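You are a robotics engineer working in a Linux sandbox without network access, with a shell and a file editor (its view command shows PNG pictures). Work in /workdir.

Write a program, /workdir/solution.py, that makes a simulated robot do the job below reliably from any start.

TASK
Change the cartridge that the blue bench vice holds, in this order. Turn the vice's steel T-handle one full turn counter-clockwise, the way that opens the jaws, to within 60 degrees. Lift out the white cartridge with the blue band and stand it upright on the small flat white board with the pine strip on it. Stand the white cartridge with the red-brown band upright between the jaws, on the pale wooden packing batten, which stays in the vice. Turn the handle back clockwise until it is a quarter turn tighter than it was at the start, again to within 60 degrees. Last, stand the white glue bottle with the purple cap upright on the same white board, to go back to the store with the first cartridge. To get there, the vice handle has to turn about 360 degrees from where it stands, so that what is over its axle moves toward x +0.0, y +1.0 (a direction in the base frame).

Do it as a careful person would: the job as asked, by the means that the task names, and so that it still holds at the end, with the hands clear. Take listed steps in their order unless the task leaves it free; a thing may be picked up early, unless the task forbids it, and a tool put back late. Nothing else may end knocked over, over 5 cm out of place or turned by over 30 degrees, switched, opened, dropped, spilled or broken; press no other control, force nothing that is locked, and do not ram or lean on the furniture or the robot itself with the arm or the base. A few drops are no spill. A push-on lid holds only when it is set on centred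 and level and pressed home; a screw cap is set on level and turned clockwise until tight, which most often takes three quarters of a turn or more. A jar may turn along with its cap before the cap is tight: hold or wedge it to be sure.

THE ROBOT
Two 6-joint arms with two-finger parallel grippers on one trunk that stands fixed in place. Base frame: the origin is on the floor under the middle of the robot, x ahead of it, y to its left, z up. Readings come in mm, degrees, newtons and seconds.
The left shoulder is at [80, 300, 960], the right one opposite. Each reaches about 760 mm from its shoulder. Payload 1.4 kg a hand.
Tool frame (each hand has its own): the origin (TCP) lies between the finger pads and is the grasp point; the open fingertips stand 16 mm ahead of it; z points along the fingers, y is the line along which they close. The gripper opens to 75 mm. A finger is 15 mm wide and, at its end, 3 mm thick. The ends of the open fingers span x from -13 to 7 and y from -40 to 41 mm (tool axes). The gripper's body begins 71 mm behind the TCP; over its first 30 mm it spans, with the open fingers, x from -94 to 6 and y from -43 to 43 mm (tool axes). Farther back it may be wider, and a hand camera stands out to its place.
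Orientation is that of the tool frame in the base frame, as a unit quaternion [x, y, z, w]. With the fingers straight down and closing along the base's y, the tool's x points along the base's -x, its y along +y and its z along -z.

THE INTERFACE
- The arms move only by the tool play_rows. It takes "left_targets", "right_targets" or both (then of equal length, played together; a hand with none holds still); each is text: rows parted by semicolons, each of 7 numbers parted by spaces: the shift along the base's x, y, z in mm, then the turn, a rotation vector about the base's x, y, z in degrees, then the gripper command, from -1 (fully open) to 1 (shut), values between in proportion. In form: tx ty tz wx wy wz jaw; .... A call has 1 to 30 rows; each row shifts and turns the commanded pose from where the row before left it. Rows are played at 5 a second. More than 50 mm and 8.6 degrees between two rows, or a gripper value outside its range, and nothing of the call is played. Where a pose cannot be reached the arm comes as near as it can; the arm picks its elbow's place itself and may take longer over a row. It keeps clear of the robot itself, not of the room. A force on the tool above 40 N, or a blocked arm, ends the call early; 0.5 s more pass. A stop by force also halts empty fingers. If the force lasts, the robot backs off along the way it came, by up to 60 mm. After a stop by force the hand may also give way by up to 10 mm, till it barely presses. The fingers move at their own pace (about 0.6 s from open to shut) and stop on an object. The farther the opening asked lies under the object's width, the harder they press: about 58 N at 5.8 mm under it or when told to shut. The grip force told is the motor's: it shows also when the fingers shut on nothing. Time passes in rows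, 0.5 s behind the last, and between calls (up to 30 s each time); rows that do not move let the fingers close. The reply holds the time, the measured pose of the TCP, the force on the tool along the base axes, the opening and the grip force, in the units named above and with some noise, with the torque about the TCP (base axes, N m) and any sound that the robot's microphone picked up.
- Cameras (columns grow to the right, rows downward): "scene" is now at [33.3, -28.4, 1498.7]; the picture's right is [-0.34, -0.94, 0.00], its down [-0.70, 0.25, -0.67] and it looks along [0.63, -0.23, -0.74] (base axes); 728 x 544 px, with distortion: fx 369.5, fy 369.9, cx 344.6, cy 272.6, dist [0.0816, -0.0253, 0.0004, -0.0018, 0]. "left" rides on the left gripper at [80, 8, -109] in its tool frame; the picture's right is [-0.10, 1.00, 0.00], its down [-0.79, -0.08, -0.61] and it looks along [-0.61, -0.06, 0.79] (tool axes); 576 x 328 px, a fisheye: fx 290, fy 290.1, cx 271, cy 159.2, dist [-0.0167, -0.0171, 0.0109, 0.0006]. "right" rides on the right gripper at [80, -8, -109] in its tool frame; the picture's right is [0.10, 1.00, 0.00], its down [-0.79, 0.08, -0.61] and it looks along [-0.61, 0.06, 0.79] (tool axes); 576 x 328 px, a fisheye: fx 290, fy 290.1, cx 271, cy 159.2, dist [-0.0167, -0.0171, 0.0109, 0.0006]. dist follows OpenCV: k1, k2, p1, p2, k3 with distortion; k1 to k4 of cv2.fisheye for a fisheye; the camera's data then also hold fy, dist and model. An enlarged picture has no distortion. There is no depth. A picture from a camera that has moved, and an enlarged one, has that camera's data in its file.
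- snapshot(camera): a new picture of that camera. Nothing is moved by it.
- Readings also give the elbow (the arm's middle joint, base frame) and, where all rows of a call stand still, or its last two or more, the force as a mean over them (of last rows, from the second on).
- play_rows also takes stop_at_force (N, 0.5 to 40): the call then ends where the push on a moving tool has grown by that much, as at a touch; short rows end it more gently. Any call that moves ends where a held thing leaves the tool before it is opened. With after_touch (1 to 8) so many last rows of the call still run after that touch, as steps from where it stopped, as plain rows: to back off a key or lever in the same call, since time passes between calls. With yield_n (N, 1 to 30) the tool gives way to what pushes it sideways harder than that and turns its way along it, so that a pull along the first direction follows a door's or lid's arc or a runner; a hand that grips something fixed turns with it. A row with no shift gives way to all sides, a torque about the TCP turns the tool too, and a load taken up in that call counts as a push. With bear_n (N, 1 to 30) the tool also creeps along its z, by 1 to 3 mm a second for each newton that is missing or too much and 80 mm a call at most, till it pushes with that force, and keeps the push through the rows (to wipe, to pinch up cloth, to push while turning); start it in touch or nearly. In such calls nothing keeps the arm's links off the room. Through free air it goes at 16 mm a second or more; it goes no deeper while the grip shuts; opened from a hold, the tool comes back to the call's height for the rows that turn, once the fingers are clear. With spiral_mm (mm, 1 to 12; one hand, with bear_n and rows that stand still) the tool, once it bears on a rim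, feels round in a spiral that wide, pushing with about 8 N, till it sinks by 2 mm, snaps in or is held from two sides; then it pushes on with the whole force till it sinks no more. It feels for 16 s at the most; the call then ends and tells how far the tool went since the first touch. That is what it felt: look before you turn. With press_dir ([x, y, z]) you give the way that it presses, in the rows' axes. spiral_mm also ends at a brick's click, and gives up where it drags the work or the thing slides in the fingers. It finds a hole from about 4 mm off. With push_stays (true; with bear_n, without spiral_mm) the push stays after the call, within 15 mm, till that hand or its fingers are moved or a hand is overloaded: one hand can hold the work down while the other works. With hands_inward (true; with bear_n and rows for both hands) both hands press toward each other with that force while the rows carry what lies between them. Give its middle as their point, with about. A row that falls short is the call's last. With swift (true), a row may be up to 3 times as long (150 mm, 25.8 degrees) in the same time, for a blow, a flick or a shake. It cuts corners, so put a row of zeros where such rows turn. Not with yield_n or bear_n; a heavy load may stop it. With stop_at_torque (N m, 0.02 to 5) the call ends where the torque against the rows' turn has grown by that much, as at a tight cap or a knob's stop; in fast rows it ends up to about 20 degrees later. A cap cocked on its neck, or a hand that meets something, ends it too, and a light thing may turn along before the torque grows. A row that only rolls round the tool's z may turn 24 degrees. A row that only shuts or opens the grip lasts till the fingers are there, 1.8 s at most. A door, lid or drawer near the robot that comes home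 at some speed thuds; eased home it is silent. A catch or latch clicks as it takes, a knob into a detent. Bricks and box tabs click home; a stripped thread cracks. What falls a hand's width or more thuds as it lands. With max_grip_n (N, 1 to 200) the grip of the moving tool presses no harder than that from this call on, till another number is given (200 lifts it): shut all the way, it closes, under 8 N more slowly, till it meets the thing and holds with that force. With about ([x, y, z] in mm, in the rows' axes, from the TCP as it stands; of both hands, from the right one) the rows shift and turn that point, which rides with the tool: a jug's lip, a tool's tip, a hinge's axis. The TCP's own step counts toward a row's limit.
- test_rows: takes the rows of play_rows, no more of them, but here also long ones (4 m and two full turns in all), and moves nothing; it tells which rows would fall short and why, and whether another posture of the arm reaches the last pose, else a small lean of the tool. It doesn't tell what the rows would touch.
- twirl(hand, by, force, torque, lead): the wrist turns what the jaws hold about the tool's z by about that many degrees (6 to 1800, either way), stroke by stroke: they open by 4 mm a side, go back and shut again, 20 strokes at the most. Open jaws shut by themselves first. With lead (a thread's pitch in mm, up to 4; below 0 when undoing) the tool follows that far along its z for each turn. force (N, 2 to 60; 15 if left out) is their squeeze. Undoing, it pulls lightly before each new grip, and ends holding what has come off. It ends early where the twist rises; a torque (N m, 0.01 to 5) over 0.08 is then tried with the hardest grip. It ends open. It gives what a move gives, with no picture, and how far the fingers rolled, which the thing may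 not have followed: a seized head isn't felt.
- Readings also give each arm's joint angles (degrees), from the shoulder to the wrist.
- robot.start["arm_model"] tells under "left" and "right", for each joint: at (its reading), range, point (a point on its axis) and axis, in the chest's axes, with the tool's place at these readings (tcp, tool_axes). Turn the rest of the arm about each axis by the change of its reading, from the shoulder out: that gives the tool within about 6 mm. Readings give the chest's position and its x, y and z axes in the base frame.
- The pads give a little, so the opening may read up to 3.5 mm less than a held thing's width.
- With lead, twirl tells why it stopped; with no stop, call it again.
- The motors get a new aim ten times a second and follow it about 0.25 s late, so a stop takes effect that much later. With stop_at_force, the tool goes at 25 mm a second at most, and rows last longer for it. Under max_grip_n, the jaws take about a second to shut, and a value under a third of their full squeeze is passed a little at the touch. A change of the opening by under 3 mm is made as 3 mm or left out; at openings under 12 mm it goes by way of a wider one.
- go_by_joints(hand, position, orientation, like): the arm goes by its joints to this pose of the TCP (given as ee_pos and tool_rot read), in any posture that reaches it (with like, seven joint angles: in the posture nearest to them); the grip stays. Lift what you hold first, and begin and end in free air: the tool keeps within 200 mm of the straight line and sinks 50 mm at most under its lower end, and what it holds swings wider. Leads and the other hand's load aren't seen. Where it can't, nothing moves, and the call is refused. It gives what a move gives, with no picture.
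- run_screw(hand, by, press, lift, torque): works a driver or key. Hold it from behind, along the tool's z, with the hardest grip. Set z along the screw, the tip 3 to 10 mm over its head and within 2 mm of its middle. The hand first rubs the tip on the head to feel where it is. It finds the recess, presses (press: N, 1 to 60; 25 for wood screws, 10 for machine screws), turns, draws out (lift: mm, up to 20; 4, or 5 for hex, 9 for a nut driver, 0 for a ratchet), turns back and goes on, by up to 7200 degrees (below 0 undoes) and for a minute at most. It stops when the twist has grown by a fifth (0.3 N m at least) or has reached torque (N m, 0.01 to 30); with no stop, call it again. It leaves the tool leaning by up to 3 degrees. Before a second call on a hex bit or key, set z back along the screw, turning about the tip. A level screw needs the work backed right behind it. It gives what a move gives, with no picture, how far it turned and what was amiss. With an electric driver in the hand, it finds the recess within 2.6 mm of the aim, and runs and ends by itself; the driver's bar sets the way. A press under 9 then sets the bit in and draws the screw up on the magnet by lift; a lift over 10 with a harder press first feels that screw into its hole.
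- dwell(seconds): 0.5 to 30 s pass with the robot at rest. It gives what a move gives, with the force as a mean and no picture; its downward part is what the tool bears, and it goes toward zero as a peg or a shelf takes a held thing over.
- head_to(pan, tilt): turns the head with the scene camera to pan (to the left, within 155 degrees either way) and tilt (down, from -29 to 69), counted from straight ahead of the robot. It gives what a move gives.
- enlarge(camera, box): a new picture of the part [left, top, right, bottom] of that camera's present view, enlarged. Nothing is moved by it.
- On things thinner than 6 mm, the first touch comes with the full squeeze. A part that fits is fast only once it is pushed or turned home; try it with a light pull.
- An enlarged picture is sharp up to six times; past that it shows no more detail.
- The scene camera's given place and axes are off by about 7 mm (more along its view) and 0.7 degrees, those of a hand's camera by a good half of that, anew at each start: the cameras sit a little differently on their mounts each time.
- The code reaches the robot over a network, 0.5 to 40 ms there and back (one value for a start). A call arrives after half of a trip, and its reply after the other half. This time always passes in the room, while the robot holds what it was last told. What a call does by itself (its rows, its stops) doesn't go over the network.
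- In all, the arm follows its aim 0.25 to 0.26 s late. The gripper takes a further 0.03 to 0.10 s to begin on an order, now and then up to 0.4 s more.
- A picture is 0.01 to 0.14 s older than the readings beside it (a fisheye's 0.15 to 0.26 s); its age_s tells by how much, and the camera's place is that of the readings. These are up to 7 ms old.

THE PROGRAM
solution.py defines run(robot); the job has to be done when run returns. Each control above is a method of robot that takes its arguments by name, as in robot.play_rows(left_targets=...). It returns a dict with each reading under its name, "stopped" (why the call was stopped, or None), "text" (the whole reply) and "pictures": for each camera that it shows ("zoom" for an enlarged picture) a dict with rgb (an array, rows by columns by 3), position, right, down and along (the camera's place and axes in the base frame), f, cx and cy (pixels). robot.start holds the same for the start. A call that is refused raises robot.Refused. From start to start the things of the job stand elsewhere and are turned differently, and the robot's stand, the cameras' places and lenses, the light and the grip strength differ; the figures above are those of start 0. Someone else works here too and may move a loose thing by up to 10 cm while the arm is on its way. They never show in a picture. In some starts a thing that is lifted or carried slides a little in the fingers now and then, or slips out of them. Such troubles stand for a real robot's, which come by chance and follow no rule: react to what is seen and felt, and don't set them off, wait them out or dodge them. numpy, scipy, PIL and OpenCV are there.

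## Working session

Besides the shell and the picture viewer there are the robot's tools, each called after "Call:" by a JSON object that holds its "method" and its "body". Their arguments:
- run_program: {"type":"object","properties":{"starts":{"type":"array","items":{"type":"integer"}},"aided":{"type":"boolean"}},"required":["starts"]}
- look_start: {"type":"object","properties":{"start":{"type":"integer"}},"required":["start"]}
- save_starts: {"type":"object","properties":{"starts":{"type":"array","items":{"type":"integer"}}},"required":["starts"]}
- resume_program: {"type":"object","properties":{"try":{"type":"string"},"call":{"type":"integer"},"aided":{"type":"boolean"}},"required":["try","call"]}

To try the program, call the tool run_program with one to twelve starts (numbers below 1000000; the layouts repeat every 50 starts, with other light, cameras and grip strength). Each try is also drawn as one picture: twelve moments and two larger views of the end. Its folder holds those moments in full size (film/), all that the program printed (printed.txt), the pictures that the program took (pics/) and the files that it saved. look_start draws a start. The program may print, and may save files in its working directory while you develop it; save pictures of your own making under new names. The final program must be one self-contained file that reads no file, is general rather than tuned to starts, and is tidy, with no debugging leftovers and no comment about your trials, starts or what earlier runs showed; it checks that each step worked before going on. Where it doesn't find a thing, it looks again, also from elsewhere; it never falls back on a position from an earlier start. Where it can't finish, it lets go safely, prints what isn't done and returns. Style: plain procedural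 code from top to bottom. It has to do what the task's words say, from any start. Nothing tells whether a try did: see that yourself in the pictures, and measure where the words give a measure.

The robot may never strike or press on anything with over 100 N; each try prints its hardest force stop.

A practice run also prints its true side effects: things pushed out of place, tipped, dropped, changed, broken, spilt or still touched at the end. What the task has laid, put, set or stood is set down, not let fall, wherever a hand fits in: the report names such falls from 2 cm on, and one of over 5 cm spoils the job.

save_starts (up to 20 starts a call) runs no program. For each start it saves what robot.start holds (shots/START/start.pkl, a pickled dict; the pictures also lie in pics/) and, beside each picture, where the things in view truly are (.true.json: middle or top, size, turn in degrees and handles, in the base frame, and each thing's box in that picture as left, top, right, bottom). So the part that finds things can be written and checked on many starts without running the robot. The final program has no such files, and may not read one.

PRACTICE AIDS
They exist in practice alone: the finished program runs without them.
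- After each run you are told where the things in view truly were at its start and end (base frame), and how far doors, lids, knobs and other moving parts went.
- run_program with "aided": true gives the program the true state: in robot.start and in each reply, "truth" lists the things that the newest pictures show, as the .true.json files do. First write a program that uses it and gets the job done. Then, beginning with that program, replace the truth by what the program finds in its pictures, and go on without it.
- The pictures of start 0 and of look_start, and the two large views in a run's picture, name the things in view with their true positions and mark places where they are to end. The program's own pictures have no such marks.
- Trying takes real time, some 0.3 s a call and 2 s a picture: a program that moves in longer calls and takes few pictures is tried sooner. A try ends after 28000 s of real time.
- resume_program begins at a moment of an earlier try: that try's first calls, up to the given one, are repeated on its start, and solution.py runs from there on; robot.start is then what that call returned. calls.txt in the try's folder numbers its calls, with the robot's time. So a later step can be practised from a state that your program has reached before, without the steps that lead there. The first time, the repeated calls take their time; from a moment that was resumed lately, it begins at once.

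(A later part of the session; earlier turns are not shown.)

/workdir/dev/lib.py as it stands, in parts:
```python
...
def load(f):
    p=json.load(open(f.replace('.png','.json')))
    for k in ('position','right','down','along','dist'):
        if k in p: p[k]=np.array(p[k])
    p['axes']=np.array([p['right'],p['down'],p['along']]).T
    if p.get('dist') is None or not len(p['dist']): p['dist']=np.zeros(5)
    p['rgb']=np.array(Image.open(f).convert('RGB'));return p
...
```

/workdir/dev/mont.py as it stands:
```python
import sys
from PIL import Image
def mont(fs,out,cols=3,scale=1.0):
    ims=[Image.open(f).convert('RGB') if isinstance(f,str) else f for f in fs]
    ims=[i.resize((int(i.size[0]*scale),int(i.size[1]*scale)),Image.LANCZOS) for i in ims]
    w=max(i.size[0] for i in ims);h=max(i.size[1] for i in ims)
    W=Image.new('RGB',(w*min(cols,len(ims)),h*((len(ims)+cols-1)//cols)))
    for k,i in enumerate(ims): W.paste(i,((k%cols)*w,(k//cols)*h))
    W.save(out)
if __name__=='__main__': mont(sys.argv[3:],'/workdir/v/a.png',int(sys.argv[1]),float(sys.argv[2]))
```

```bash
cd /workdir; cat parts/30_move.py parts/40_world.py parts/50_grip.py
```

```text
# ---------------------------------------------------------------- moving
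# The job is a dict: the robot, its last readings, each hand's jaw command and what is known of the things.

BRISK, CALM, SLOW = (42.0, 7.5), (24.0, 4.5), (9.0, 2.0)  # mm and degrees a row


def act(job, control, **arguments):
    reply = getattr(job["robot"], control)(**arguments)
    if "time_s" in reply:
        job["reading"] = reply
    return reply


def joints(job, hand):
    j, side = job["reading"][hand + "_joint angles"], SIDE[hand]
    return np.array([-side * j[0], j[1], j[3], j[4], side * (j[5] - 90), -side * j[6]])


def pose(job, hand):
    reading = job["reading"]
    return np.array(reading[hand + "_ee_pos"]), Rotation.from_quat(reading[hand + "_tool_rot"]).as_matrix()


def opening(job, hand):
    return job["reading"][hand + "_gripper_width"]


def play(job, hand, rows, **options):
    """Plays rows of shift and turn with the hand's jaw command; tells why it was stopped, or None."""
    jaw = 1 - 2 * job["jaw"][hand] / FULL_OPENING
    for first in range(0, len(rows), 30):
        text = "; ".join(" ".join(f"{x:.3f}" for x in (*row, jaw)) for row in rows[first:first + 30])
        stopped = act(job, "play_rows", **{hand + "_targets": text}, **options)["stopped"]
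        if stopped:
            return stopped
    return None


def set_jaws(job, hand, width, **options):
    job["jaw"][hand] = width
    play(job, hand, np.zeros((3, 6)), **options)
    return opening(job, hand)


def rows_along(tcps, rots, speed):
    """Rows that follow a finely sampled leg of tool poses, easing in and out."""
    steps = np.hstack([np.diff(tcps, axis=0), spin_between(rots[:-1], rots[1:])])
    cost = np.maximum(np.linalg.norm(steps[:, :3], axis=1) / speed[0], np.linalg.norm(steps[:, 3:], axis=1) / speed[1])
    covered = np.concatenate([[0], np.cumsum(cost + 1e-9)])
    count = int(np.ceil(covered[-1] + 1.3))
    share = np.minimum(np.minimum(np.arange(1, count + 1), np.arange(count, 0, -1)) * 0.4 + 0.15, 1.0)
    at = np.interp(np.concatenate([[0], np.cumsum(share)]) / share.sum() * covered[-1], covered, np.arange(len(covered)))
    index = np.minimum(at.astype(int), len(steps) - 1)
    part = (at - index)[:, None] * steps[index]
    tcps, rots = tcps[index] + part[:, :3], spin(part[:, 3:]) @ rots[index]
    return np.hstack([np.diff(tcps, axis=0), spin_between(rots[:-1], rots[1:])])


def follow(job, hand, legs, speed, force=None, **options):
    """Plays legs of joint vectors, leading the joints by what the hand's force bends them.

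    A new force takes over from the old one along the first leg."""
    point, old = job["push"][hand]
    new = old if force is None else force
    job["push"][hand] = (point, new)
    rows = []
    for leg in legs:
        led = leg + joint_lead(hand, leg, point, np.linspace(old, new, len(leg)))
        rows.append(rows_along(*link_frames(hand, led)[3], speed))
        old = new
    return play(job, hand, np.vstack(rows + [np.zeros((1, 6))]), **options)


def straight(hand, start, goal):
    """Joint vectors on the straight way between two tool poses."""
    swing = spin_between(start[1], goal[1])
    count = int(max(np.linalg.norm(goal[0] - start[0]) / 8, np.linalg.norm(swing) / 2)) + 3
    share = np.linspace(0, 1, count)[:, None]
    return solve_joints(hand, start[0] + share * (goal[0] - start[0]), spin(share * swing) @ start[1])


def move_to(job, hand, tcp, rot, speed=CALM, force=None):
    leg = straight(hand, pose(job, hand), (tcp, rot))
    if np.isnan(leg).any():
        raise Trouble(f"the {hand} arm can't reach far enough")
    return follow(job, hand, [leg], speed, force)


def settle_at(job, hand, tcp, rot, within=2.0):
    """Takes out what the soft joints fall short by."""
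    for _ in range(4):
        now, now_rot = pose(job, hand)
        if np.linalg.norm(tcp - now) < within and np.linalg.norm(spin_between(now_rot, rot)) < 1.2:
            break
        move_to(job, hand, now + 0.8 * (tcp - now), spin(0.7 * spin_between(now_rot, rot)) @ now_rot)


def travel(job, hand, goal, obstacles):
    """Takes the empty hand round the obstacles to a joint vector."""
    for _ in range(3):
        width = max(opening(job, hand), job["jaw"][hand])
        legs = joint_route(hand, joints(job, hand), goal, obstacles, width)
        if legs is None:
            raise Trouble(f"no clear way for the {hand} arm")
        follow(job, hand, legs, BRISK)
        if np.abs(joints(job, hand) - goal).max() < 8:
            return
    raise Trouble(f"the {hand} arm doesn't get where it should")


def rise_clear(job, hand):
    """Lifts a hand above all things on the bench, staying over the spot that it covers now."""
    middle = np.array([-44.0, 0.0, -85.0])
    tcp, rot = pose(job, hand)
    centre, yaw, pitch, leg = tcp + rot @ middle, heading(-rot[:, 0]), 0.0, [joints(job, hand)]
    for height in np.arange(centre[2] + 6, 1235, 6):
        while pitch < 90:
            tipped = spin(-pitch * turn(2, yaw)[:, 1]) @ rot
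            q = solve_joints(hand, np.array([*centre[:2], height]) - tipped @ middle, tipped)
            if joint_room(q) > 4:
                leg.append(q)
                break
            pitch += 0.5
    job["jaw"][hand] = 0.0
    follow(job, hand, [np.array(leg)], CALM)


# ---------------------------------------------------------------- the things of the job
# The vice's frame lies on the floor under the middle of the slot: x along the screw toward the bench, y along the jaws.
# The board's frame lies on the floor under its middle: x across the strip, away from the vice, y along the strip.

BENCH_TOP, BOARD_TOP, BATTEN_TOP = 860.0, 877.0, 823.0
HUB = np.array([-186.0, 0.0, 777.0])
KNOB_RADIUS, SCREW_LEAD = 82.0, 4.0
# For each loose thing: its height and radius, how high it is gripped, its least and greatest width there, where that
# lies in the tool frame, the pitches at which the hand can take it, its weight (N) and how high that acts.
CARTRIDGE = dict(height=235.0, radius=24.0, grip=172.0, widths=(45.0, 48.0), pinch=np.array([-6.0, 0.0, -12.0]),
                 pitches=(0.0, 8.0, 16.0, 24.0, 32.0, 40.0), weight=4.0, middle=110.0)
BOTTLE = dict(height=175.0, radius=33.0, grip=76.0, widths=(41.0, 68.0), pinch=np.array([-6.0, 0.0, 0.0]),
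              pitches=(16.0, 22.0, 28.0, 34.0), weight=3.3, middle=60.0)
LOOSE = {"blue": CARTRIDGE, "red": CARTRIDGE, "bottle": BOTTLE}
TITLE = {"blue": "blue-band cartridge", "red": "red-band cartridge", "bottle": "glue bottle"}


def block(frame, low, high):
    low, high = np.array(low, float), np.array(high, float)
    return ("box", frame[0] + frame[1] @ ((low + high) / 2), frame[1], (high - low) / 2)


def knob_at(frame, angle):
    """A knob of the T-handle; the angle counts from the top, the way that opens the jaws."""
    return frame[0] + (HUB + turn(0, -np.asarray(angle, float)) @ (KNOB_RADIUS * UP)) @ frame[1].T


def thing_rods(name, foot):
    radius, height = LOOSE[name]["radius"], LOOSE[name]["height"]
    if name == "bottle":
        return [("rod", foot + 15 * UP, foot + 95 * UP, radius), ("rod", foot, foot + (height - 8) * UP, 13.0)]
    return [("rod", foot + 12 * UP, foot + (height - 26) * UP, radius)]


def obstacles(job, hand, without=(), offset=np.zeros(3)):
    """All that a hand has to keep off; the offset is how far things seem shifted by its readings."""
    vice, board = [(origin + offset, rot) for origin, rot in (job["vice"], job["board"])]
    found = [block(vice, (38, -380, 0), (2000, 700, BENCH_TOP)),
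             block(vice, (-118, -90, 750), (-54, 90, 806)),
             block(vice, (-58, -90, 760), (38, 90, BENCH_TOP)),
             block(vice, (-27, -130, 760), (38, 130, BATTEN_TOP)),
             block(board, (-100, -150, 0), (100, 150, BOARD_TOP)),
             block(board, (-22, -110, 0), (22, 110, BOARD_TOP + 18)),
             block(board, (-100, -360, 0), (300, -150, 970)),
             block(board, (120, -500, 0), (1500, 500, 1060))]
    if "handle" not in without:
        found.append(("rod", knob_at(vice, job["handle"]), knob_at(vice, job["handle"] + 180), 14.0))
        found.append(("rod", vice[0] + vice[1] @ HUB, vice[0] + HUB[2] * UP, 14.0))
    for name, foot in job["foot"].items():
        if name not in without:
            found += thing_rods(name, foot + offset)
    centres, radii, _ = arm_balls(OTHER[hand], PARKED[OTHER[hand]], FULL_OPENING)
    return found + [("rod", centres[0, a], centres[0, b], 55.0) for a, b in ((0, 2), (3, 7), (7, 12))]


PARKED = {hand: np.array([108.0 * SIDE[hand], 12.0, 85.0, 45.0, 0.0, 0.0]) for hand in SIDE}

# ---------------------------------------------------------------- choosing grips
# A hold is the foot of a thing in the tool frame and the orientation of the tool that, at yaw 0, keeps the thing upright.

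BACK_OFF = 85.0
BOARD_SPOTS = (-105.0, -55.0, 0.0, 55.0, 105.0)


def planned_hold(name, pitch):
    rot = aim(0.0, pitch)
    return LOOSE[name]["pinch"] - LOOSE[name]["grip"] * rot.T @ UP, rot


def holding_pose(hold, foot, yaw):
    """Tool pose that has a held thing stand upright at a place; foot and yaw may be stacks."""
    rot = turn(2, yaw) @ hold[1]
    return foot - rot @ hold[0], rot


def way_out(yaw, slope):
    """The step by which the open fingers leave a thing."""
    return -BACK_OFF * aim(yaw, slope)[..., 2]


def best_stance(hand, name, feet, pitch, blockers, wanted_yaw, askew_cost):
    """(merit, yaw, slope of the way out) for a hand that comes to a thing at feet[0] and moves it through the other feet.

    It costs merit to point across the wanted yaw, or to carry with the arm almost stretched."""
    direct, hold = heading(feet[0] - arm_base(hand)), planned_hold(name, pitch)
    yaws = direct + np.arange(-75.0, 76.0, 7.5)
    held = np.array([solve_joints(hand, *holding_pose(hold, foot, yaws)) for foot in feet])
    best, in_reach = (-np.inf, direct, pitch), joint_room(held).min(0) > 0
    if not in_reach.any():
        return best
    yaws, held = yaws[in_reach], held[:, in_reach]
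    room = clearance(hand, held.reshape(-1, 6), blockers, 60.0).reshape(len(feet), -1).min(0)
    merit = np.minimum(room, 4 * joint_room(held).min(0))
    cost = askew_cost * np.minimum(np.abs(wrap(yaws - wanted_yaw, 180)) / 45, 1) ** 2 + 0.06 * np.abs(yaws - direct)
    cost += 0.5 * np.maximum(62 - held[..., 2].min(0), 0)
    tcp, rot = holding_pose(hold, feet[0], yaws)
    for slope in {0.0, pitch, pitch + 25}:
        out = np.array([solve_joints(hand, tcp + share * way_out(yaws, slope), rot) for share in (0, 0.33, 0.67, 1)])
        room = clearance(hand, out.reshape(-1, 6), blockers, FULL_OPENING).reshape(4, -1).min(0)
        total = np.minimum(np.minimum(merit, room), 4 * joint_room(out).min(0))
        total = np.where(total > 4, np.minimum(total, 35 + 0.1 * total) - cost - 0.08 * abs(slope - pitch), -np.inf)
        best = max(best, (total.max(), yaws[total.argmax()], slope))
    return best


def goal_feet(job, name, spot):
    """The way of a thing's foot from where it is to stand out into the free air.

    The spot is a distance along the board, or for the red cartridge the end of the vice's slot by which it comes in."""
    if name == "red":
        frame, slide = job["vice"], BATTEN_TOP + 17
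        way = [(-1, 12 * spot, BATTEN_TOP), (-2, 12 * spot, slide), (-2, 80 * spot, slide), (-2, 108 * spot, slide),
               (-4, 128 * spot, slide), (-4, 128 * spot, BENCH_TOP + 40)]
    else:
        frame, across = job["board"], -66 if name == "bottle" else -62
        way = [(across, spot, BOARD_TOP), (across, spot, BOARD_TOP + 45)]
    return frame[0] + np.array(way) @ frame[1].T


def lift_feet(foot):
    return np.array([foot, [*foot[:2], max(foot[2] + 30, BENCH_TOP + 35)]])


def grip_options(job, name):
    """Ways to move a thing from where it stands to its goal, the best first."""
    others = [rod for other, foot in job["foot"].items() if other != name for rod in thing_rods(other, foot)]
    askew_cost, along_strip = 18.0 * (name == "bottle"), heading(job["board"][1][:, 1])
    options = []
    for hand in SIDE:
        blockers = obstacles(job, hand, (name,))
        for pitch in LOOSE[name]["pitches"]:
            take = best_stance(hand, name, lift_feet(job["foot"][name]), pitch, blockers, job["bottle yaw"], askew_cost)
            for spot in () if np.isinf(take[0]) else (1, -1) if name == "red" else BOARD_SPOTS:
                feet = goal_feet(job, name, spot)
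                free = min([distance_to(rod, feet + 50 * UP).min() - LOOSE[name]["radius"] for rod in others] + [99])
                put = best_stance(hand, name, feet, pitch, blockers, along_strip, askew_cost / 4) if free > 10 else (-np.inf,)
                if np.isfinite(put[0]):
                    merit = min(take[0], put[0], free) + 0.1 * (take[0] + put[0]) - 0.1 * abs(pitch - 20)
                    options.append(dict(merit=merit, hand=hand, pitch=pitch, take=take[1:], put=put[1:], spot=spot))
    return sorted(options, key=lambda option: -option["merit"])


def choose_option(job, name):
    """The best way to move a thing; the blue cartridge goes where it leaves the later steps room."""
    options, best, tried = grip_options(job, name), (-np.inf, None), set()
    for option in options:
        if option["spot"] in tried or option["merit"] <= best[0]:
            continue
        tried.add(option["spot"])
        merit, later = option["merit"], {**job, "foot": dict(job["foot"])}
        later["foot"][name] = goal_feet(job, name, option["spot"])[0]
        for following in ("red", "bottle") if name == "blue" else ():
            if following in job["foot"]:
                merit = min(merit, 8 + max([next_one["merit"] for next_one in grip_options(later, following)] + [-60]))
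                later["foot"][following] = goal_feet(job, "red", 1)[0]
        best = max(best, (merit, option), key=lambda pair: pair[0])
    if best[1] is None:
        raise Trouble(f"no hand can take the {TITLE[name]} to its place")
    return best[1]


def carry_route(hand, name, hold, start, goal, blockers):
    """Legs of joint vectors that carry an upright thing; start and goal are (x, y, z of its foot, yaw)."""
    size = LOOSE[name]
    load = [(*(hold[0] + z * hold[1].T @ UP), size["radius"] + 2)
            for z in np.arange(size["radius"] - 3, size["height"] - 15, 30.0)]

    def to_joints(states):
        return solve_joints(hand, *holding_pose(hold, states[:, :3], states[:, 3]))

    def room(states):
        q = to_joints(states)
        return np.minimum(clearance(hand, q, blockers, size["widths"][1], load), 8 * joint_room(q))

    step = np.array([10.0, 10.0, 7.0, 3.0])
    rng = np.random.default_rng(2)
    goal = np.append(goal[:3], start[3] + wrap(goal[3] - start[3]))
    for margin, spread in ((28.0, 1.0), (18.0, 1.6), (10.0, 2.4)):
        samples = start + rng.uniform(-0.1, 1.1, (400, 1)) * (goal - start)
        samples += rng.normal(size=(400, 4)) * rng.uniform(0.2, spread, (400, 1)) * [90, 90, 0, 20]
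        samples[:, 2] = BENCH_TOP + 45 + rng.exponential(30 * spread ** 2, 400)
        corners = find_route(start, goal, samples, step, room, margin)
        if corners is not None:
            return [to_joints(blend(a, b, step)) for a, b in zip(corners, corners[1:])]
    return None
```

```bash
cd /workdir; cat parts/60_fit.py parts/62_models.py
```

```text
# ---------------------------------------------------------------- fitting outlines to pictures
# A model is a list of convex solids, each (corners, colour). Its outline is moved till it lies on edges of the
# picture that have the expected change of colour. A solid whose colour is None only hides what lies behind it.

WHITE, STEEL, BLACK, PINE, GREY = (200, 200, 200), (130, 128, 125), (30, 30, 32), (190, 150, 95), (130, 125, 118)
VICE_BLUE, BAND_BLUE, BAND_RED, PURPLE = (60, 74, 100), (30, 105, 165), (160, 62, 32), (95, 50, 140)


def project(picture, points):
    (x, y, z), k = np.moveaxis((points - picture["position"]) @ picture["axes"], -1, 0), picture["dist"]
    if picture.get("model") == "fisheye":
        off_axis = np.sqrt(x * x + y * y + 1e-9)
        angle = np.arctan2(off_axis, z)
        t2 = angle * angle
        scale = angle * (1 + t2 * (k[0] + t2 * (k[1] + t2 * (k[2] + t2 * k[3])))) / off_axis
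        a, b = x * scale, y * scale
    else:
        a, b = x / np.maximum(z, 1), y / np.maximum(z, 1)
        r2 = np.minimum(a * a + b * b, 2.5)
        scale = 1 + r2 * (k[0] + r2 * (k[1] + r2 * k[4])) + 2 * k[2] * b + 2 * k[3] * a
        a, b = a * scale + k[3] * r2, b * scale + k[2] * r2
    return np.stack([picture["f"] * a + picture["cx"], picture.get("fy", picture["f"]) * b + picture["cy"]], -1)


def on_level(picture, pixel, height):
    """The point at a height that the scene camera shows at a pixel."""
    lens = np.array([[picture["f"], 0, picture["cx"]], [0, picture.get("fy", picture["f"]), picture["cy"]], [0, 0, 1.0]])
    ray = picture["axes"] @ np.append(cv2.undistortPoints(np.array([[pixel]], float), lens, picture["dist"]), 1)
    return picture["position"] + ray * (height - picture["position"][2]) / min(ray[2], -0.01)


def tones(rgb):
    """Brightness, blue against red and green against both, on scales that a colour cast only shifts."""
    r, g, b = np.moveaxis(np.log(np.asarray(rgb, np.float32) + 14), -1, 0)
    return np.stack([0.2 * (r + g + b), b - r, 1.5 * g - 0.75 * (r + b)], -1)


def slab(low, high, bevel=0.0):
    signs = np.indices((2, 2, 2)).reshape(3, -1).T * 2 - 1
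    middle, half = np.add(high, low) / 2, np.subtract(high, low) / 2
    return np.vstack([middle + signs * (half - cut) for cut in (bevel * (1 - np.eye(3)) if bevel else [0.0])])


def lathe(*profile):
    """Corners of a round solid about the z axis from pairs of height and radius."""
    around = turn(2, np.arange(0.0, 360.0, 22.5))[:, :, 0]
    return np.vstack([radius * around + height * UP for height, radius in profile])


def hiding(model):
    return [(corners, None) for corners, _ in model]


def placed(model, origin, rot=np.eye(3)):
    return [(origin + corners @ rot.T, colour) for corners, colour in model]


def first_hit(eye, points, solids):
    """Number of the solid that the ray from the eye through each point meets first, or -1."""
    rays, depths = unit(points - eye), np.full((len(solids) + 1, len(points)), 1e5)
    for number, (corners, _) in enumerate(solids):
        look = unit(corners.mean(0) - eye)
        near = rays @ look > (unit(corners - eye) @ look).min()
        if near.any():
            planes = ConvexHull(corners).equations
            slope = planes[:, :3] @ rays[near].T + 1e-9
            depth = -(planes[:, :3] @ eye + planes[:, 3])[:, None] / slope
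            enters, leaves = np.where(slope < 0, depth, 0).max(0), np.where(slope > 0, depth, np.inf).min(0)
            depths[number + 1, near] = np.where(enters < leaves, enters, 1e5)
    return depths.argmin(0) - 1


def outline(picture, model, scenery, count):
    """Points on the model's visible outline, as weights of its corners, with their normals in the picture and
    the change of tones to be expected there (zero where any change will do)."""
    eye, corners = picture["position"], np.vstack([solid[0] for solid in model])
    pieces, first = [], 0
    for number, (own, colour) in enumerate(model):
        look = unit(own.mean(0) - eye)
        across = unit(np.cross(look, [0.3, 0.5, 0.8]))
        flat = (own - eye) @ np.array([across, np.cross(look, across)]).T / np.maximum((own - eye) @ look, 5)[:, None]
        rim = first + cv2.convexHull(np.float32(1000 * flat), returnPoints=False).ravel()
        pieces += [(a, b, number) for a, b in zip(rim, np.roll(rim, -1)) if colour]
        first += len(own)
    a, b, owner = np.array(pieces).T
    ends = np.cumsum(np.linalg.norm(np.cross(unit(corners[a] - eye), unit(corners[b] - eye)), axis=1))
    at = np.interp((np.arange(4 * count) + 0.5) / (4 * count) * ends[-1], np.append(0, ends), np.arange(len(ends) + 1))
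    a, b, owner, share = a[at.astype(int)], b[at.astype(int)], owner[at.astype(int)], (at % 1)[:, None]
    points = (1 - share) * corners[a] + share * corners[b]
    outward = unit(np.cross(corners[b] - corners[a], points - eye))
    pixels, solids = project(picture, points), model + scenery
    inside, outside = first_hit(eye, points - 0.7 * outward, solids), first_hit(eye, points + 1.5 * outward, solids)
    colours = [colour for _, colour in solids] + [GREY]
    known, shades = np.array([colour is not None for colour in colours]), tones([colour or GREY for colour in colours])
    expected = shades[inside] - shades[outside]
    seen = (inside == owner) & known[outside] & (expected.any(1) | (outside >= len(model)))
    seen &= np.all((pixels > 3) & (pixels < np.array(picture["rgb"].shape[1::-1]) - 4), 1)
    keep = np.flatnonzero(seen)[np.linspace(0, seen.sum() - 1, min(seen.sum(), count)).astype(int)]
    index = np.arange(len(corners))
    weights = (1 - share[keep]) * (index == a[keep, None]) + share[keep] * (index == b[keep, None])
    normals = unit(project(picture, points + outward) - pixels)
    expected = unit(expected) * (np.linalg.norm(expected, axis=1, keepdims=True) > 0.2)
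    return weights, normals[keep], expected[keep]


def edge_match(image, blur, pixels, normals, expected):
    """How well the image of tones fits the outline at pixels (point, place, 2), from about -1 to 1."""
    nx, ny = np.float32(normals.T[..., None])
    signed = strength = texture = 0
    for tone, wanted in zip(cv2.split(cv2.GaussianBlur(image, (0, 0), blur)), np.float32(expected.T[..., None])):
        gx, gy = (cv2.remap(cv2.Sobel(tone, cv2.CV_32F, *order, scale=blur / 8), np.float32(pixels), None, cv2.INTER_LINEAR)
                  for order in ((1, 0), (0, 1)))
        across = gx * nx + gy * ny
        signed, strength, texture = signed - across * wanted, strength + across ** 2, texture + (gy * nx - gx * ny) ** 2
    unsigned = np.sqrt(strength) * np.float32(np.where(expected.any(1), 0.25, 1))[:, None]
    match = np.maximum(signed, unsigned) - 0.7 * np.sqrt(texture)
    return match / (np.abs(match) + 0.035)


def fit(picture, build, start, spread, scenery=(), blurs=(5.0, 2.5, 1.2)):
    """The parameters near start for which the model build(parameters) matches best, and how well (0 to 1).

    The scenery is solids that stay where they are."""
    rng, image = np.random.default_rng(3), tones(picture["rgb"])
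    start, spread = np.array(start, float), np.array(spread, float)
    herd, best, quality = rng.normal(size=(4000, len(start))), np.zeros(len(start)), 0.0
    for blur in blurs:
        weights, normals, expected = outline(picture, build(start + best * spread), list(scenery), int(300 / blur ** 0.5))
        if len(weights) < 20:
            return start, 0.0
        pixels = np.array([project(picture, weights @ np.vstack([solid[0] for solid in build(start + step * spread)]))
                           for step in best + np.vstack([0 * best, 0.05 * np.eye(len(best))])])
        cell, centre = 0.5 * blur, best
        motion = np.float32((pixels[1:] - pixels[0]) / 0.05 / cell).reshape(len(best), -1)
        reach = int(np.clip(np.percentile(np.abs((herd[:300] - centre) @ motion), 98) + 4, 8, 30))
        window = cell * (np.indices((2 * reach + 1,) * 2).reshape(2, -1).T - reach)
        table = edge_match(image, blur, pixels[0][:, None] + window, normals, expected)
        for _ in range(7):
            cells = np.clip(np.float32(herd - centre) @ motion + reach + 0.5, 0, 2 * reach).astype(np.int32)
            match = table.take(cells[:, ::2] * (2 * reach + 1) + cells[:, 1::2] + len(window) * np.arange(len(table))).mean(1)
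            order = np.argsort(0.003 * np.sum(herd ** 2, 1) - match)
            elite, quality = herd[order[:60]], match[order[0]]
            best, (one, two, three) = elite[0], elite[rng.integers(len(elite), size=(3, 1200))]
            herd = np.vstack([elite, one + rng.uniform(0.1, 0.8, (len(one), 1)) * (two - three)
                              + rng.normal(size=one.shape) * 0.2 * (elite.std(0) + 0.03 * blur)])
    return start + best * spread, float(quality)

# ---------------------------------------------------------------- what the things look like

def vice_model(angle):
    """The vice in its own frame, with the handle turned by an angle from its start."""
    along_screw, along_bar = turn(1, 90.0).T, turn(0, -angle).T
    bar, knob = lathe((13, 5.5), (77.5, 5.5)), lathe((77.5, 5.5), (80.5, 10.5), (85, 10.5), (90.5, 5))
    handle = [((corners * [1, 1, side]) @ along_bar, STEEL) for side in (1, -1) for corners in (bar, knob)]
    handle += [(lathe((-12.5, 15), (12.5, 15)) @ along_screw, STEEL), (lathe((12.5, 7), (132.5, 7)) @ along_screw, BLACK)]
    jaw = [(slab((-53.5, -89.5, 760), (-32.5, 89.5, 860), 3), VICE_BLUE), (slab((-32.5, -90, 793), (-23, 90, 860)), PINE)]
    jaw += [(lathe((-104, 7.5), (-53.5, 7.5)) @ along_screw + [0, 65.5 * side, 785.5], STEEL) for side in (1, -1)]
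    fixed = [(slab((24.5, -89.5, 790), (38.5, 89.5, 860)), VICE_BLUE), (slab((-22, -130, 793), (23, 130, BATTEN_TOP)), PINE),
             (slab((-115.5, -84.5, 755.5), (-97.5, 84.5, 805.5), 3), VICE_BLUE)]
    return fixed + placed(jaw + placed(handle, HUB), np.array([-SCREW_LEAD * angle / 360, 0, 0]))


def board_model():
    return [(slab((-100, -150, BENCH_TOP), (100, 150, BOARD_TOP)), WHITE),
            (slab((-22, -110, BOARD_TOP), (22, 110, BOARD_TOP + 18)), PINE)]


def thing_model(name):
    """A loose thing with its foot at the origin; the bottle's long side lies along x."""
    if name == "bottle":
        ring = lathe((0, 1))
        body = [np.sign(ring) * np.abs(ring) ** 0.6 * [a, b, 0] + z * UP
                for z, a, b in ((0, 30.5, 19), (4.5, 32.5, 20.5), (95, 32.5, 20.5), (108, 25, 16.5))]
        return [(np.vstack(body + [lathe((131, 12))]), WHITE), (lathe((131.5, 14.5), (147, 14.5)), PURPLE),
                (lathe((147, 7.5), (175, 3)), PURPLE)]
    band = BAND_BLUE if name == "blue" else BAND_RED
    return [(lathe((0, 24.3), (146.5, 24.3)), WHITE), (lathe((146.5, 24.3), (204.2, 24.3)), band),
            (lathe((204.2, 24.3), (215, 24.3), (221.2, 8)), WHITE), (lathe((221.2, 7.8), (235, 7.8)), WHITE)]


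def finger_model(width):
    """The fingers in the tool frame."""
    tip, middle, root = slab((-8, 0.3, 16), (5, 2.2, 16)), slab((-28, 0.3, -15), (6, 8.6, -15)), slab((-63, 0.3, -52), (6.5, 24.5, -52))
    return [((np.vstack(sections) + [0, width / 2, 0]) * [1, side, 1], BLACK)
            for side in (1, -1) for sections in ((tip, middle), (middle, root))]


PALM = [(slab((-94, -80, -100), (14, 80, -47)), None)]


def arm_model(hand, q):
    """The arm up to the gripper's body, as solids that hide things."""
    centres, radii, links = arm_balls(hand, q, 0.0)
    groups = [links == 0, links == 1, links == 2]
    groups += [np.isin(np.arange(len(links)), [k for k, ball in enumerate(ARM_BALLS) if ball[0] == 3 and side * ball[1] > 0])
               for side in (1, -1)]
    ball = slab((-1, -1, -1), (1, 1, 1), 0.6)
    return [((centres[0, group, None] + radii[group, None, None] * ball).reshape(-1, 3), None) for group in groups]
```

```bash
cd /workdir; cat parts/70_handle.py parts/80_steps.py; cat dev/truthjob.py dev/build.sh
```

```text
# ---------------------------------------------------------------- the handle
# The fingers pinch one knob from both sides of the bar's plane, so that it turns in them like a crank pin.

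KNOB_PINCH = np.array([-7.0, 0.0, -4.0])
KNOB_OPENING, KNOB_BACK_OFF = 50.0, 65.0
ANGLE_STEP, MOST_CRANK_FORCE = 5.0, 24.0


def crank_joints(hand, frame, angles, rot, back_off=0.0):
    return solve_joints(hand, knob_at(frame, angles) - rot @ (KNOB_PINCH + back_off * UP), rot)


def stroke_room(job, hand, rot, angles):
    """Least room that the hand has on a stroke from each of the knob angles to each later one."""
    vice = job["vice"]
    hub, screw = vice[0] + vice[1] @ HUB, vice[1][:, 0]
    blockers = obstacles(job, hand, ("handle",)) + [("rod", hub - 4 * screw, hub + 4 * screw, 17.0),
                                                    ("rod", hub, hub + 100 * screw, 8.0),
                                                    ("rod", hub, knob_at(vice, angles + 180)[:, None], 10.0)]
    q, away = crank_joints(hand, vice, angles, rot), crank_joints(hand, vice, angles, rot, KNOB_BACK_OFF)
    turning = np.minimum(clearance(hand, q, blockers, 22.0), 2.5 * joint_room(q))
    leaving = np.min([clearance(hand, q, blockers, KNOB_OPENING) + 4, clearance(hand, away, blockers, KNOB_OPENING),
                      4 * joint_room(away)], 0)
    later = np.triu(np.ones((len(angles), len(angles)), bool))
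    return np.minimum(np.minimum.accumulate(np.where(later, turning, np.inf), 1), np.minimum.outer(leaving, leaving))


def plan_stroke(job, remaining):
    """Hand, orientation, start and end angle of the first of the roomiest strokes that make up the remaining turn."""
    sign, half_turn = np.sign(remaining), int(180 / ANGLE_STEP)
    count = max(int(round(abs(remaining) / ANGLE_STEP)), 1)
    first = sign * (sign * job["handle"] % ANGLE_STEP - 160)
    angles = first + sign * np.arange(0, 320, ANGLE_STEP)
    phase = int(round(sign * (job["handle"] - first) / ANGLE_STEP))
    stances = [(hand, aim(heading(job["vice"][1][:, 0]) + facing, 90.0 + lean), 0.4 * abs(lean))
               for hand in SIDE for facing in (-90, 90) for lean in range(-70, 71, 10)]
    stances = [stance for stance in stances if joint_room(crank_joints(stance[0], job["vice"], angles, stance[1])).max() > 4]
    rooms = np.array([stroke_room(job, hand, rot, angles) for hand, rot, _ in stances]).reshape(-1, len(angles), len(angles))
    costs = np.where(rooms > 6, 60 + 0.6 * np.maximum(28 - rooms, 0) ** 2, np.inf)
    costs += np.array([awkward for _, _, awkward in stances]).reshape(-1, 1, 1)
    cheapest = costs.min(0, initial=np.inf)
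    to_go, best = np.zeros(count + 1), None
    for done in range(count - 1, -1, -1):
        to_go[done], best = min((cheapest[a, b] + to_go[done + b - a], (a, b))
                                for a in range((phase + done) % half_turn, len(angles) - 1, half_turn)
                                for b in range(a + 1, min(len(angles), a + count - done + 1)))
    if np.isinf(to_go[0]):
        raise Trouble("no hand can follow the handle round")
    hand, rot, _ = stances[costs[:, best[0], best[1]].argmin()]
    return hand, rot, angles[best[0]], angles[best[1]]


def crank(job, hand, start, end):
    """Carries the pinched knob round from one angle to another; returns the angle that it got to."""
    sign = np.sign(end - start)
    tcp, rot = pose(job, hand)
    frame = (job["vice"][0] + tcp + rot @ KNOB_PINCH - knob_at(job["vice"], start), job["vice"][1])
    job["push"][hand] = (KNOB_PINCH, np.zeros(3))
    sent, now, force, enough, stalls = start, start, 0.8 * job["crank force"], [], 0
    while sign * (end - now) > 4 and stalls < 2:
        goal = now + sign * min(24.0 if enough else 12.0, abs(end - now))
        tangent = unit(knob_at(frame, goal + sign) - knob_at(frame, goal - sign))
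        leg = crank_joints(hand, frame, np.linspace(sent, goal, 8), rot)
        if follow(job, hand, [leg], (14.0, 3.0), force * tangent) or opening(job, hand) < 8:
            job["push"][hand] = (KNOB_PINCH, np.zeros(3))
            break
        tcp, held = pose(job, hand)
        arm = (tcp + held @ KNOB_PINCH - frame[0]) @ frame[1] - HUB
        reached = goal + wrap(np.degrees(np.arctan2(arm[1], arm[2])) - goal)
        most = min(np.median(enough) + 8, MOST_CRANK_FORCE) if enough else MOST_CRANK_FORCE
        if sign * (reached - now) > 8:
            enough.append(force)
        stalls = stalls + 1 if sign * (reached - now) < 3 and force >= most else 0
        lead = joint_lead(hand, leg[-1], KNOB_PINCH, tangent)
        mm_per_newton = 1000 * np.radians(lead) @ (lead * JOINT_SPRING)
        force = np.clip(force + 0.8 * sign * np.radians(goal - reached) * KNOB_RADIUS / mm_per_newton, 0, most)
        sent, now = goal, reached
        print('   crank',round(goal),round(reached,1),'f',round(force,1),'r',round(np.hypot(arm[1],arm[2]),1),'u',round(arm[0],1)) #DEBUG
    else:
        follow(job, hand, [crank_joints(hand, frame, np.linspace(sent, now, 8), rot)], (14.0, 3.0), np.zeros(3))
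    job["crank force"] = np.median(enough) if enough else job["crank force"]
    return now

# ---------------------------------------------------------------- the steps

def park(job, hand):
    travel(job, hand, PARKED[hand], obstacles(job, hand))


def stroke(job, hand, rot, start, end):
    """Pinches the knob at one angle and cranks it toward another."""
    back = -KNOB_BACK_OFF * rot[:, 2]
    tcp = knob_at(job["vice"], start) - rot @ KNOB_PINCH
    job["jaw"][hand] = KNOB_OPENING
    travel(job, hand, solve_joints(hand, tcp + back, rot), obstacles(job, hand))
    settle_at(job, hand, tcp + back, rot, 5.0)
    thought = job["handle"]
    offset = see_handle(job, hand)
    if offset is None or abs(job["handle"] - thought) > 12:
        return
    start += job["handle"] - thought
    tcp = knob_at(job["vice"], start) + offset - rot @ KNOB_PINCH
    move_to(job, hand, tcp + 0.7 * back, rot)
    if not move_to(job, hand, tcp, rot):
        settle_at(job, hand, tcp, rot, 3.0)
        if 14 < set_jaws(job, hand, 0.0) < 24:
            job["handle"] += crank(job, hand, start, end) - start
        set_jaws(job, hand, KNOB_OPENING)
    move_to(job, hand, pose(job, hand)[0] + back, rot)


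def turn_handle(job, target):
    """Turns the handle to an angle that counts from its start, the way that opens the jaws."""
    busy = None
    for _ in range(16):
        if abs(target - job["handle"]) < 20:
            if busy is None:
                return
            park(job, busy)
            busy = None
            see_vice(job)
            continue
        hand, rot, start, end = plan_stroke(job, target - job["handle"])
        if busy not in (None, hand):
            park(job, busy)
        busy = hand
        print('stroke',hand,rot[:,2],start,end) #DEBUG
        stroke(job, hand, rot, start, end)
    raise Trouble("the handle doesn't get to its angle")


def take(job, name, option):
    """Grips a standing thing; returns the hold, or None if the thing wasn't there."""
    hand, (yaw, slope), size = option["hand"], option["take"], LOOSE[name]
    hold, out = planned_hold(name, option["pitch"]), way_out(yaw, slope)
    tcp, rot = holding_pose(hold, job["foot"][name], yaw)
    job["jaw"][hand] = FULL_OPENING
    travel(job, hand, solve_joints(hand, tcp + out, rot), obstacles(job, hand))
    settle_at(job, hand, tcp + out, rot, 5.0)
    foot = see_standing(job, hand, name, job["foot"][name])
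    if foot is None:
        return None
    tcp = holding_pose(hold, foot, yaw)[0]
    move_to(job, hand, tcp + 0.7 * out, rot)
    move_to(job, hand, tcp, rot)
    foot = see_standing(job, hand, name, foot)
    if foot is not None:
        settle_at(job, hand, *holding_pose(hold, foot, yaw), 3.0)
        if abs(set_jaws(job, hand, 0.0) - size["width"]) < 5:
            tcp, rot = pose(job, hand)
            foot = np.append(foot[:2], job["foot"][name][2])
            return rot.T @ (foot - tcp) * [1, 0, 1], turn(2, -yaw) @ rot
        set_jaws(job, hand, FULL_OPENING)
    move_to(job, hand, pose(job, hand)[0] + out, rot)
    return None


def bring(job, hand, hold, foot, yaw, speed=SLOW, within=3.0):
    """Takes a held thing straight to a place; tells by how much it is still off."""
    tcp, rot = holding_pose(hold, foot, yaw)
    move_to(job, hand, tcp, rot, speed)
    settle_at(job, hand, tcp, rot, within)
    return held_foot(job, hand, hold) - foot


def held_foot(job, hand, hold):
    tcp, rot = pose(job, hand)
    return tcp + rot @ hold[0]


def lower_until_standing(job, hand, name):
    """Lets the weight of the held thing down on what lies under it; tells whether it came to stand."""
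    point, force = job["push"][hand]
    for _ in range(6):
        q, height = joints(job, hand), pose(job, hand)[0][2]
        step = -0.6 * LOOSE[name]["weight"] * UP
        free_fall = height - link_frames(hand, q + joint_lead(hand, q, point, step))[3][0][2]
        force = force + step
        follow(job, hand, [np.array([q] * 6)], (4.0, 1.0), force)
        print('   lower',round(free_fall,1),round(height-pose(job,hand)[0][2],1),force[2].round(1)) #DEBUG
        if force[2] < 0 and height - pose(job, hand)[0][2] < 0.4 * free_fall:
            return True
    return False


def carry(job, name, option, hold):
    """Lifts the gripped thing, takes it to its goal and lets go of it there."""
    hand, size, (yaw, slope) = option["hand"], LOOSE[name], option["put"]
    start = np.append(lift_feet(job["foot"][name])[-1], option["take"][0])
    seen = see_hold(job, hand, name, hold)
    job["push"][hand] = (hold[0] + size["middle"] * hold[1].T @ UP, np.zeros(3))
    tcp, rot = pose(job, hand)
    move_to(job, hand, tcp + 3 * UP, rot, SLOW, size["weight"] * UP)
    bring(job, hand, hold, start[:3], start[3], CALM, 6.0)
    see_hold(job, hand, name, hold)
    feet = goal_feet(job, name, option["spot"])
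    legs = carry_route(hand, name, hold, start, np.append(feet[-1], yaw), obstacles(job, hand, (name,)))
    if legs is None:
        raise Trouble(f"no clear way for the {TITLE[name]}")
    follow(job, hand, legs, CALM)
    bring(job, hand, hold, feet[-1], yaw)
    if opening(job, hand) < size["width"] - 8:
        raise Trouble("lost it")
    see_hold(job, hand, name, hold)
    feet = feet - see_hover(job, hand, name, hold)
    for foot in feet[:0:-1]:
        off = bring(job, hand, hold, foot, yaw)
        print('   way off',off) #DEBUG
    off = bring(job, hand, hold, feet[0] + 6 * UP, yaw)
    print('   down off',off) #DEBUG
    lower_until_standing(job, hand, name)
    print('   stands off',held_foot(job, hand, hold)-feet[0]) #DEBUG
    job["push"][hand] = (np.zeros(3), np.zeros(3))
    set_jaws(job, hand, FULL_OPENING)
    job["foot"][name] = goal_feet(job, name, option["spot"])[0]
    move_to(job, hand, pose(job, hand)[0] + way_out(yaw, slope), holding_pose(hold, feet[0], yaw)[1])


def in_place(job, name):
    """Whether a thing was last seen standing where the job wants it."""
    frame, height, reach = (job["vice"], BATTEN_TOP, (12, 60)) if name == "red" else (job["board"], BOARD_TOP, (85, 135))
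    at = (job["foot"][name] - frame[0]) @ frame[1]
    return abs(at[2] - height) < 5 and np.all(np.abs(at[:2]) < reach)


def move_thing(job, name):
    for _ in range(5):
        if in_place(job, name):
            return
        option = choose_option(job, name)
        print(name,option) #DEBUG
        hold = take(job, name, option)
        if hold is not None:
            carry(job, name, option, hold)
        park(job, option["hand"])
        see_things(job)
    raise Trouble(f"the {TITLE[name]} doesn't get to its place")


def clear_arms(job):
    """Takes both arms out of the camera's way, high over whatever is on the bench."""
    bench = [("box", np.array([900.0, 0.0, 550.0]), np.eye(3), np.array([650.0, 900.0, 550.0]))]
    for hand in SIDE:
        rise_clear(job, hand)
        travel(job, hand, PARKED[hand], bench)
NAMES={'blue':'silicone cartridge','red':'adhesive cartridge','bottle':'glue bottle'}
def fill_from_truth(job,T):
    u=np.array(T['vice handle']['axis']);B=turn(2,heading(u));O=np.array(T['vice handle']['pivot'])+153*B[:,0];O[2]=0
    job['vice']=(O,B);job['board']=(np.array([*T['cleated board']['centre'][:2],0.]),B);job['handle']=0.
    job['foot']={n:np.array([*T[m]['centre'][:2],T[m]['foot_top_z'][0]]) for n,m in NAMES.items()}
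#!/bin/sh
cd /workdir; cat parts/[1-8]*.py dev/truthjob.py $1 > solution.py; python3 -c "import ast;ast.parse(open('solution.py').read())"
```

```bash
cd /workdir; cat dev/t6.py; echo ------; cat dev/t7.py; echo ------; cat dev/e5.py; echo -----; cat dev/lib.py dev/runs.py
```

```text
from lib import *
import time
exec(open('dev/truthjob.py').read())
for s in eval(sys.argv[1]):
    T={}
    for c in ['scene','right','left']:
        for t in json.load(open(f'shots/{s}/pics/000_{c}.true.json'))['things']: T[t['name']]=t
    job={};fill_from_truth(job,T);t0=time.time();out=f'{s:2d}'
    for name in ('blue','red','bottle'):
        try: o=choose_option(job,name)
        except Trouble as e: out+=str(e);break
        h=o['hand'];feet=goal_feet(job,name,o['spot'])
        legs=carry_route(h,name,planned_hold(name,o['pitch']),np.r_[lift_feet(job['foot'][name])[-1],o['take'][0]],np.r_[feet[-1],o['put'][0]],obstacles(job,h,(name,)))
        out+=f" | {name} {o['merit']:3.0f} {h[0]} p{o['pitch']:2.0f} y{o['take'][0]:4.0f},{o['put'][0]:4.0f} s{o['spot']:4.0f} n{len(legs) if legs else None}"
        job['foot'][name]=feet[0]
    print(out,'%.1f'%(time.time()-t0),flush=True)
------
from lib import *
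import time
exec(open('dev/truthjob.py').read())
def truth(s):
    T={}
    for c in ['scene','right','left']:
        for t in json.load(open(f'shots/{s}/pics/000_{c}.true.json'))['things']: T[t['name']]=t
    return T
seen=set()
for s in range(30):
    job={};fill_from_truth(job,truth(s));key=tuple(job['vice'][0].round())
    if key in seen: continue
    seen.add(key);t0=time.time();out=f'{s:2d} {job["vice"][0][:2]}'
    for target in (360,-90):
        while abs(target-job['handle'])>10:
            h,rot,a,b=plan_stroke(job,target-job['handle']);job['handle']+=b-a
            ang=np.arange(min(a,b),max(a,b)+1,5.);room=stroke_room(job,h,rot,ang)[0,-1]
            z=rot[:,2]@job['vice'][1];x=rot[:,0]@job['vice'][1]
            out+=f"\n    {h[0]} f{np.sign(x[1]):+.0f} lean{np.degrees(np.arcsin(-z[1])):4.0f} tilt{np.degrees(np.arcsin(z[0])):4.0f} {a:.0f}..{b:.0f} room {room:.0f}"
    print(out,'%.1f'%(time.time()-t0))
------

import pickle,time
LOG=[]
_act=act
def act(job,control,**k):
    r=_act(job,control,**k)
    LOG.append((control,k,{a:b for a,b in r.items() if a!='pictures'},job.get('tag'),dict(job.get('note',{}))))
    if r.get('stopped'): print('STOP',len(LOG),r['stopped'])
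    if 'sound' in r.get('text','').lower() or 'thud' in r.get('text',''): print('SOUND',len(LOG),[l for l in r['text'].split('\n') if 'sound' in l.lower() or 'thud' in l])
    for x in r.get('truth') or []:
        old=job.setdefault('truth',{}).get(x['name'])
        if old and 'centre' in x and np.abs(np.array(old['centre'])-x['centre']).max()>4 and x['name']!=job.get('moving') and 'vice' not in x['name']: print('JUMP',len(LOG),x['name'],old['centre'],x['centre'],x.get('tilt'),[pose(job,h)[0] for h in SIDE])
        job['truth'][x['name']]=x
    return r
def run(robot):
    np.set_printoptions(precision=1,suppress=True,linewidth=200)
    job=dict(robot=robot,reading=robot.start,jaw={'left':75.,'right':75.},push={h:(np.zeros(3),np.zeros(3)) for h in SIDE})
    job['crank force']=7.
    try:
        clear_arms(job)
        snap(job,'scene','first');fill_from_truth(job,job['truth'])
        see_vice(job);see_things(job)
        turn_handle(job,360)
        see_things(job)
        move_thing(job,'blue');move_thing(job,'red')
        turn_handle(job,-90)
        see_things(job)
        move_thing(job,'bottle')
    except Trouble as e:
        print('TROUBLE',e);see_things(job)
    finally: pickle.dump(LOG,open('log.pkl','wb'))
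def snap(job,cam,tag):
    job['tag']=tag;act(job,'snapshot',camera=cam);job['tag']=None
def face(job,P):
    d=P-[30,0,1495];act(job,'head_to',pan=float(heading(d)),tilt=float(np.degrees(np.arctan2(-d[2],np.hypot(d[0],d[1])))));return np.linalg.norm(d)
def zoom(job,P,w,tag):
    pic=job['robot'].start['pictures']['scene']
    w=w/face(job,P)*pic['f'];c=(pic['cx'],pic['cy']);job['tag']=tag
    act(job,'enlarge',camera='scene',box=[int(c[0]-w),int(c[1]-w*.75),int(c[0]+w),int(c[1]+w*.75)]);job['tag']=None
def true_foot(job,name):
    t=job['truth'][NAMES[name]];return np.array([*t['centre'][:2],t['foot_top_z'][0]])
def see_vice(job):
    zoom(job,job['vice'][0]+job['vice'][1]@[-80,0,810],220,'vice')
    t=720-job['truth']['vice handle']['now'];print('handle thought',job['handle'],'true',t);job['handle']=t
def see_things(job):
    job['moving']=None
    face(job,job['vice'][0]+job['vice'][1]@[100,200,900]);snap(job,'scene','wide')
    if not job.get('board seen',0)%2: zoom(job,job['board'][0]+877*UP,260,'board')
    job['board seen']=job.get('board seen',0)+1
    job['board']=(np.array([*job['truth']['cleated board']['centre'][:2],0.]),turn(2,job['truth']['cleated board']['yaw']-90))
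    for n in NAMES:
        f=true_foot(job,n)
        if np.abs(f-job['foot'][n]).max()>1 or job['board seen']==1:
            print('  sees',n,f-job['foot'][n],job['truth'][NAMES[n]]['tilt']);zoom(job,f+110*UP,190,n+' stands')
        job['foot'][n]=f
        if job['truth'][NAMES[n]]['tilt']>20 and not job.get('down'): job['down']=1;raise Trouble('lies')
def see_handle(job,hand):
    snap(job,hand,'handle look')
    t=720-job['truth']['vice handle']['now'];print(' handle thought',round(job['handle']),'true',round(t));job['handle']=t
    return -4*t/360*job['vice'][1][:,0]
def see_standing(job,hand,name,foot):
    job['note']=dict(name=name,foot=foot);snap(job,hand,name+' near')
    f=true_foot(job,name)
    return f if np.linalg.norm(f-foot)<25 else None
def see_hold(job,hand,name,hold):
    job['moving']=NAMES[name];job['note']=dict(name=name,hold=hold);snap(job,hand,name+' held')
    t=job['truth'][NAMES[name]];tcp,rot=pose(job,hand)
    print('  true-pred',t['centre']-(tcp+rot@(hold[0]+LOOSE[name]['height']/2*hold[1].T@UP)),'tilt',t['tilt'],'w',opening(job,hand))
def see_hover(job,hand,name,hold):
    job['note']=dict(name=name,hold=hold,hand=hand)
    zoom(job,held_foot(job,hand,hold),240,name+' hover')
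    return np.zeros(3)
-----
import sys,json,pickle,glob,os
from PIL import Image
sys.path.insert(0,'/workdir/dev')
from mont import mont
for f in sorted(glob.glob('/workdir/parts/[1-8]*.py')): exec(compile(open(f).read(),f,'exec'))
np.set_printoptions(precision=1,suppress=True,linewidth=180)
def load(f):
    p=json.load(open(f.replace('.png','.json')))
    for k in ('position','right','down','along','dist'):
        if k in p: p[k]=np.array(p[k])
    p['axes']=np.array([p['right'],p['down'],p['along']]).T
    if p.get('dist') is None or not len(p['dist']): p['dist']=np.zeros(5)
    p['rgb']=np.array(Image.open(f).convert('RGB'));return p
def up(rgb,s): return cv2.resize(rgb,None,fx=s,fy=s,interpolation=cv2.INTER_CUBIC)
def jac(hand,q):
    T,R=link_frames(hand,q)[3];J=np.zeros((6,6))
    for i in range(6):
        d=np.zeros(6);d[i]=0.01;T2,R2=link_frames(hand,q+d)[3]
        J[:3,i]=(T2-T)/np.radians(.01)/1000;J[3:,i]=spin_between(R,R2)/.01
    return J

def overlay(pic,model,scenery=(),s=2,n=500):
    im=up(pic['rgb'],s);w,nr,ex=outline(pic,model,list(scenery),n)
    px=(project(pic,w@np.vstack([m[0] for m in model]))+.5)*s-.5
    for p,e in zip(px,ex): cv2.circle(im,tuple(np.round(p*8).astype(int)),7,(255,255,0) if e.any() else (0,255,255),-1,cv2.LINE_AA,3)
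    return im
def text(im,t):
    cv2.putText(im,t,(4,18),0,.55,(0,0,0),3);cv2.putText(im,t,(4,18),0,.55,(255,255,255),1);return Image.fromarray(im)
from lib import *
exec(open('/workdir/dev/truthjob.py').read())
def shots_of(run):
    """(tag, picture file, truth, reading, note, call number) for every picture that the program asked for."""
    L=pickle.load(open(run+'/log.pkl','rb'));fs=sorted(f for f in glob.glob(run+'/pics/*.png') if not os.path.basename(f).startswith('000'))
    fs.sort(key=lambda f:int(os.path.basename(f).split('_')[0]))
    T={};out=[];rd=None;k=0
    for i,e in enumerate(L):
        c,a,r,t=e[:4]
        T={**T,**{x['name']:x for x in r.get('truth') or []}}
        if 'time_s' in r and 'left_ee_pos' in r: rd=r
        if c in('snapshot','enlarge'):
            out.append((t,fs[k],T,rd,e[4] if len(e)>4 else {},i+1));k+=1
    assert k==len(fs),(k,len(fs))
    return out
```

```bash
cd /workdir; python3 - <<'E'
import json
T=json.load(open('shots/0/pics/000_scene.true.json'))
print(json.dumps(T)[:4000])
E
ls runs; ls runs/009_start1 | head; ls runs/009_start1/pics | head -20; du -sh runs
```

```text
{"time_s": 0.0, "things": [{"name": "vice handle", "centre": [301.0, -460.0, 777.0], "handles": [[275.0, -460.0, 825.0]], "moves": "turns", "axis": [1.0, 0.0, 0.0], "pivot": [308.0, -460.0, 777.0], "now": 720.0, "shut_open": [0.0, 4900.0], "box": [460, 313, 496, 386]}, {"name": "silicone cartridge", "centre": [462.0, -440.0, 940.0], "size": [46.0, 46.0, 235.0], "yaw": 0.0, "tilt": 0, "foot_top_z": [823.0, 1058.0], "box": [440, 234, 471, 290]}, {"name": "cleated board", "centre": [670.0, -303.0, 868.0], "size": [300.0, 200.0, 17.0], "yaw": 90.0, "tilt": 0, "foot_top_z": [860.0, 877.0], "box": [294, 197, 434, 276]}, {"name": "adhesive cartridge", "centre":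 [598.0, -47.0, 977.0], "size": [46.0, 46.0, 235.0], "yaw": 90.0, "tilt": 0, "foot_top_z": [860.0, 1095.0], "box": [236, 193, 272, 288]}, {"name": "pale batten", "centre": [461.0, -460.0, 808.0], "size": [45.0, 260.0, 30.0], "yaw": 0.0, "tilt": 0, "foot_top_z": [793.0, 823.0], "box": [400, 273, 472, 316]}, {"name": "glue bottle", "centre": [531.0, -74.0, 947.0], "size": [66.0, 42.0, 175.0], "yaw": 90.0, "tilt": 0, "foot_top_z": [860.0, 1035.0], "box": [265, 239, 303, 307]}, {"name": "vice jaw", "centre": [422.0, -460.0, 813.0], "moves": "slides", "axis": [1.0, 0.0, 0.0], "now": 6.0, "shut_open": [-2.0, 55.0], "box": [424, 281, 483, 329]}, {"name": "pine cleat", "centre": [670.0, -303.0, 886.0], "size": [220.0, 44.0, 18.0], "yaw": 90.0, "tilt": 0, "foot_top_z": [877.0, 895.0], "box": [317, 213, 387, 244]}, {"name": "worktop end piece", "centre": [720.0, -553.0, 914.0], "size": [300.0, 200.0, 108.0], "yaw": 0.0, "tilt": 0, "foot_top_z": [860.0, 968.0], "box": [384, 130, 519, 245]}]}
002_start1
004_start4
005_start2
006_start2
007_start0
007_start4
008_start0
008_start20
008_start4
009_start1
009_start11
009_start13
009_start15
009_start2
009_start20
009_start23
009_start26
009_start28
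009_start6
009_start7
009_start9
calls.txt
film
film.png
log.pkl
pics
printed.txt
solution.py
000_left.json
000_left.png
000_right.json
000_right.png
000_scene.json
000_scene.png
007_scene.json
007_scene.png
009_zoom.json
009_zoom.png
011_scene.json
011_scene.png
013_zoom.json
013_zoom.png
015_zoom.json
015_zoom.png
017_zoom.json
017_zoom.png
020_zoom.json
020_zoom.png
418M	runs
```

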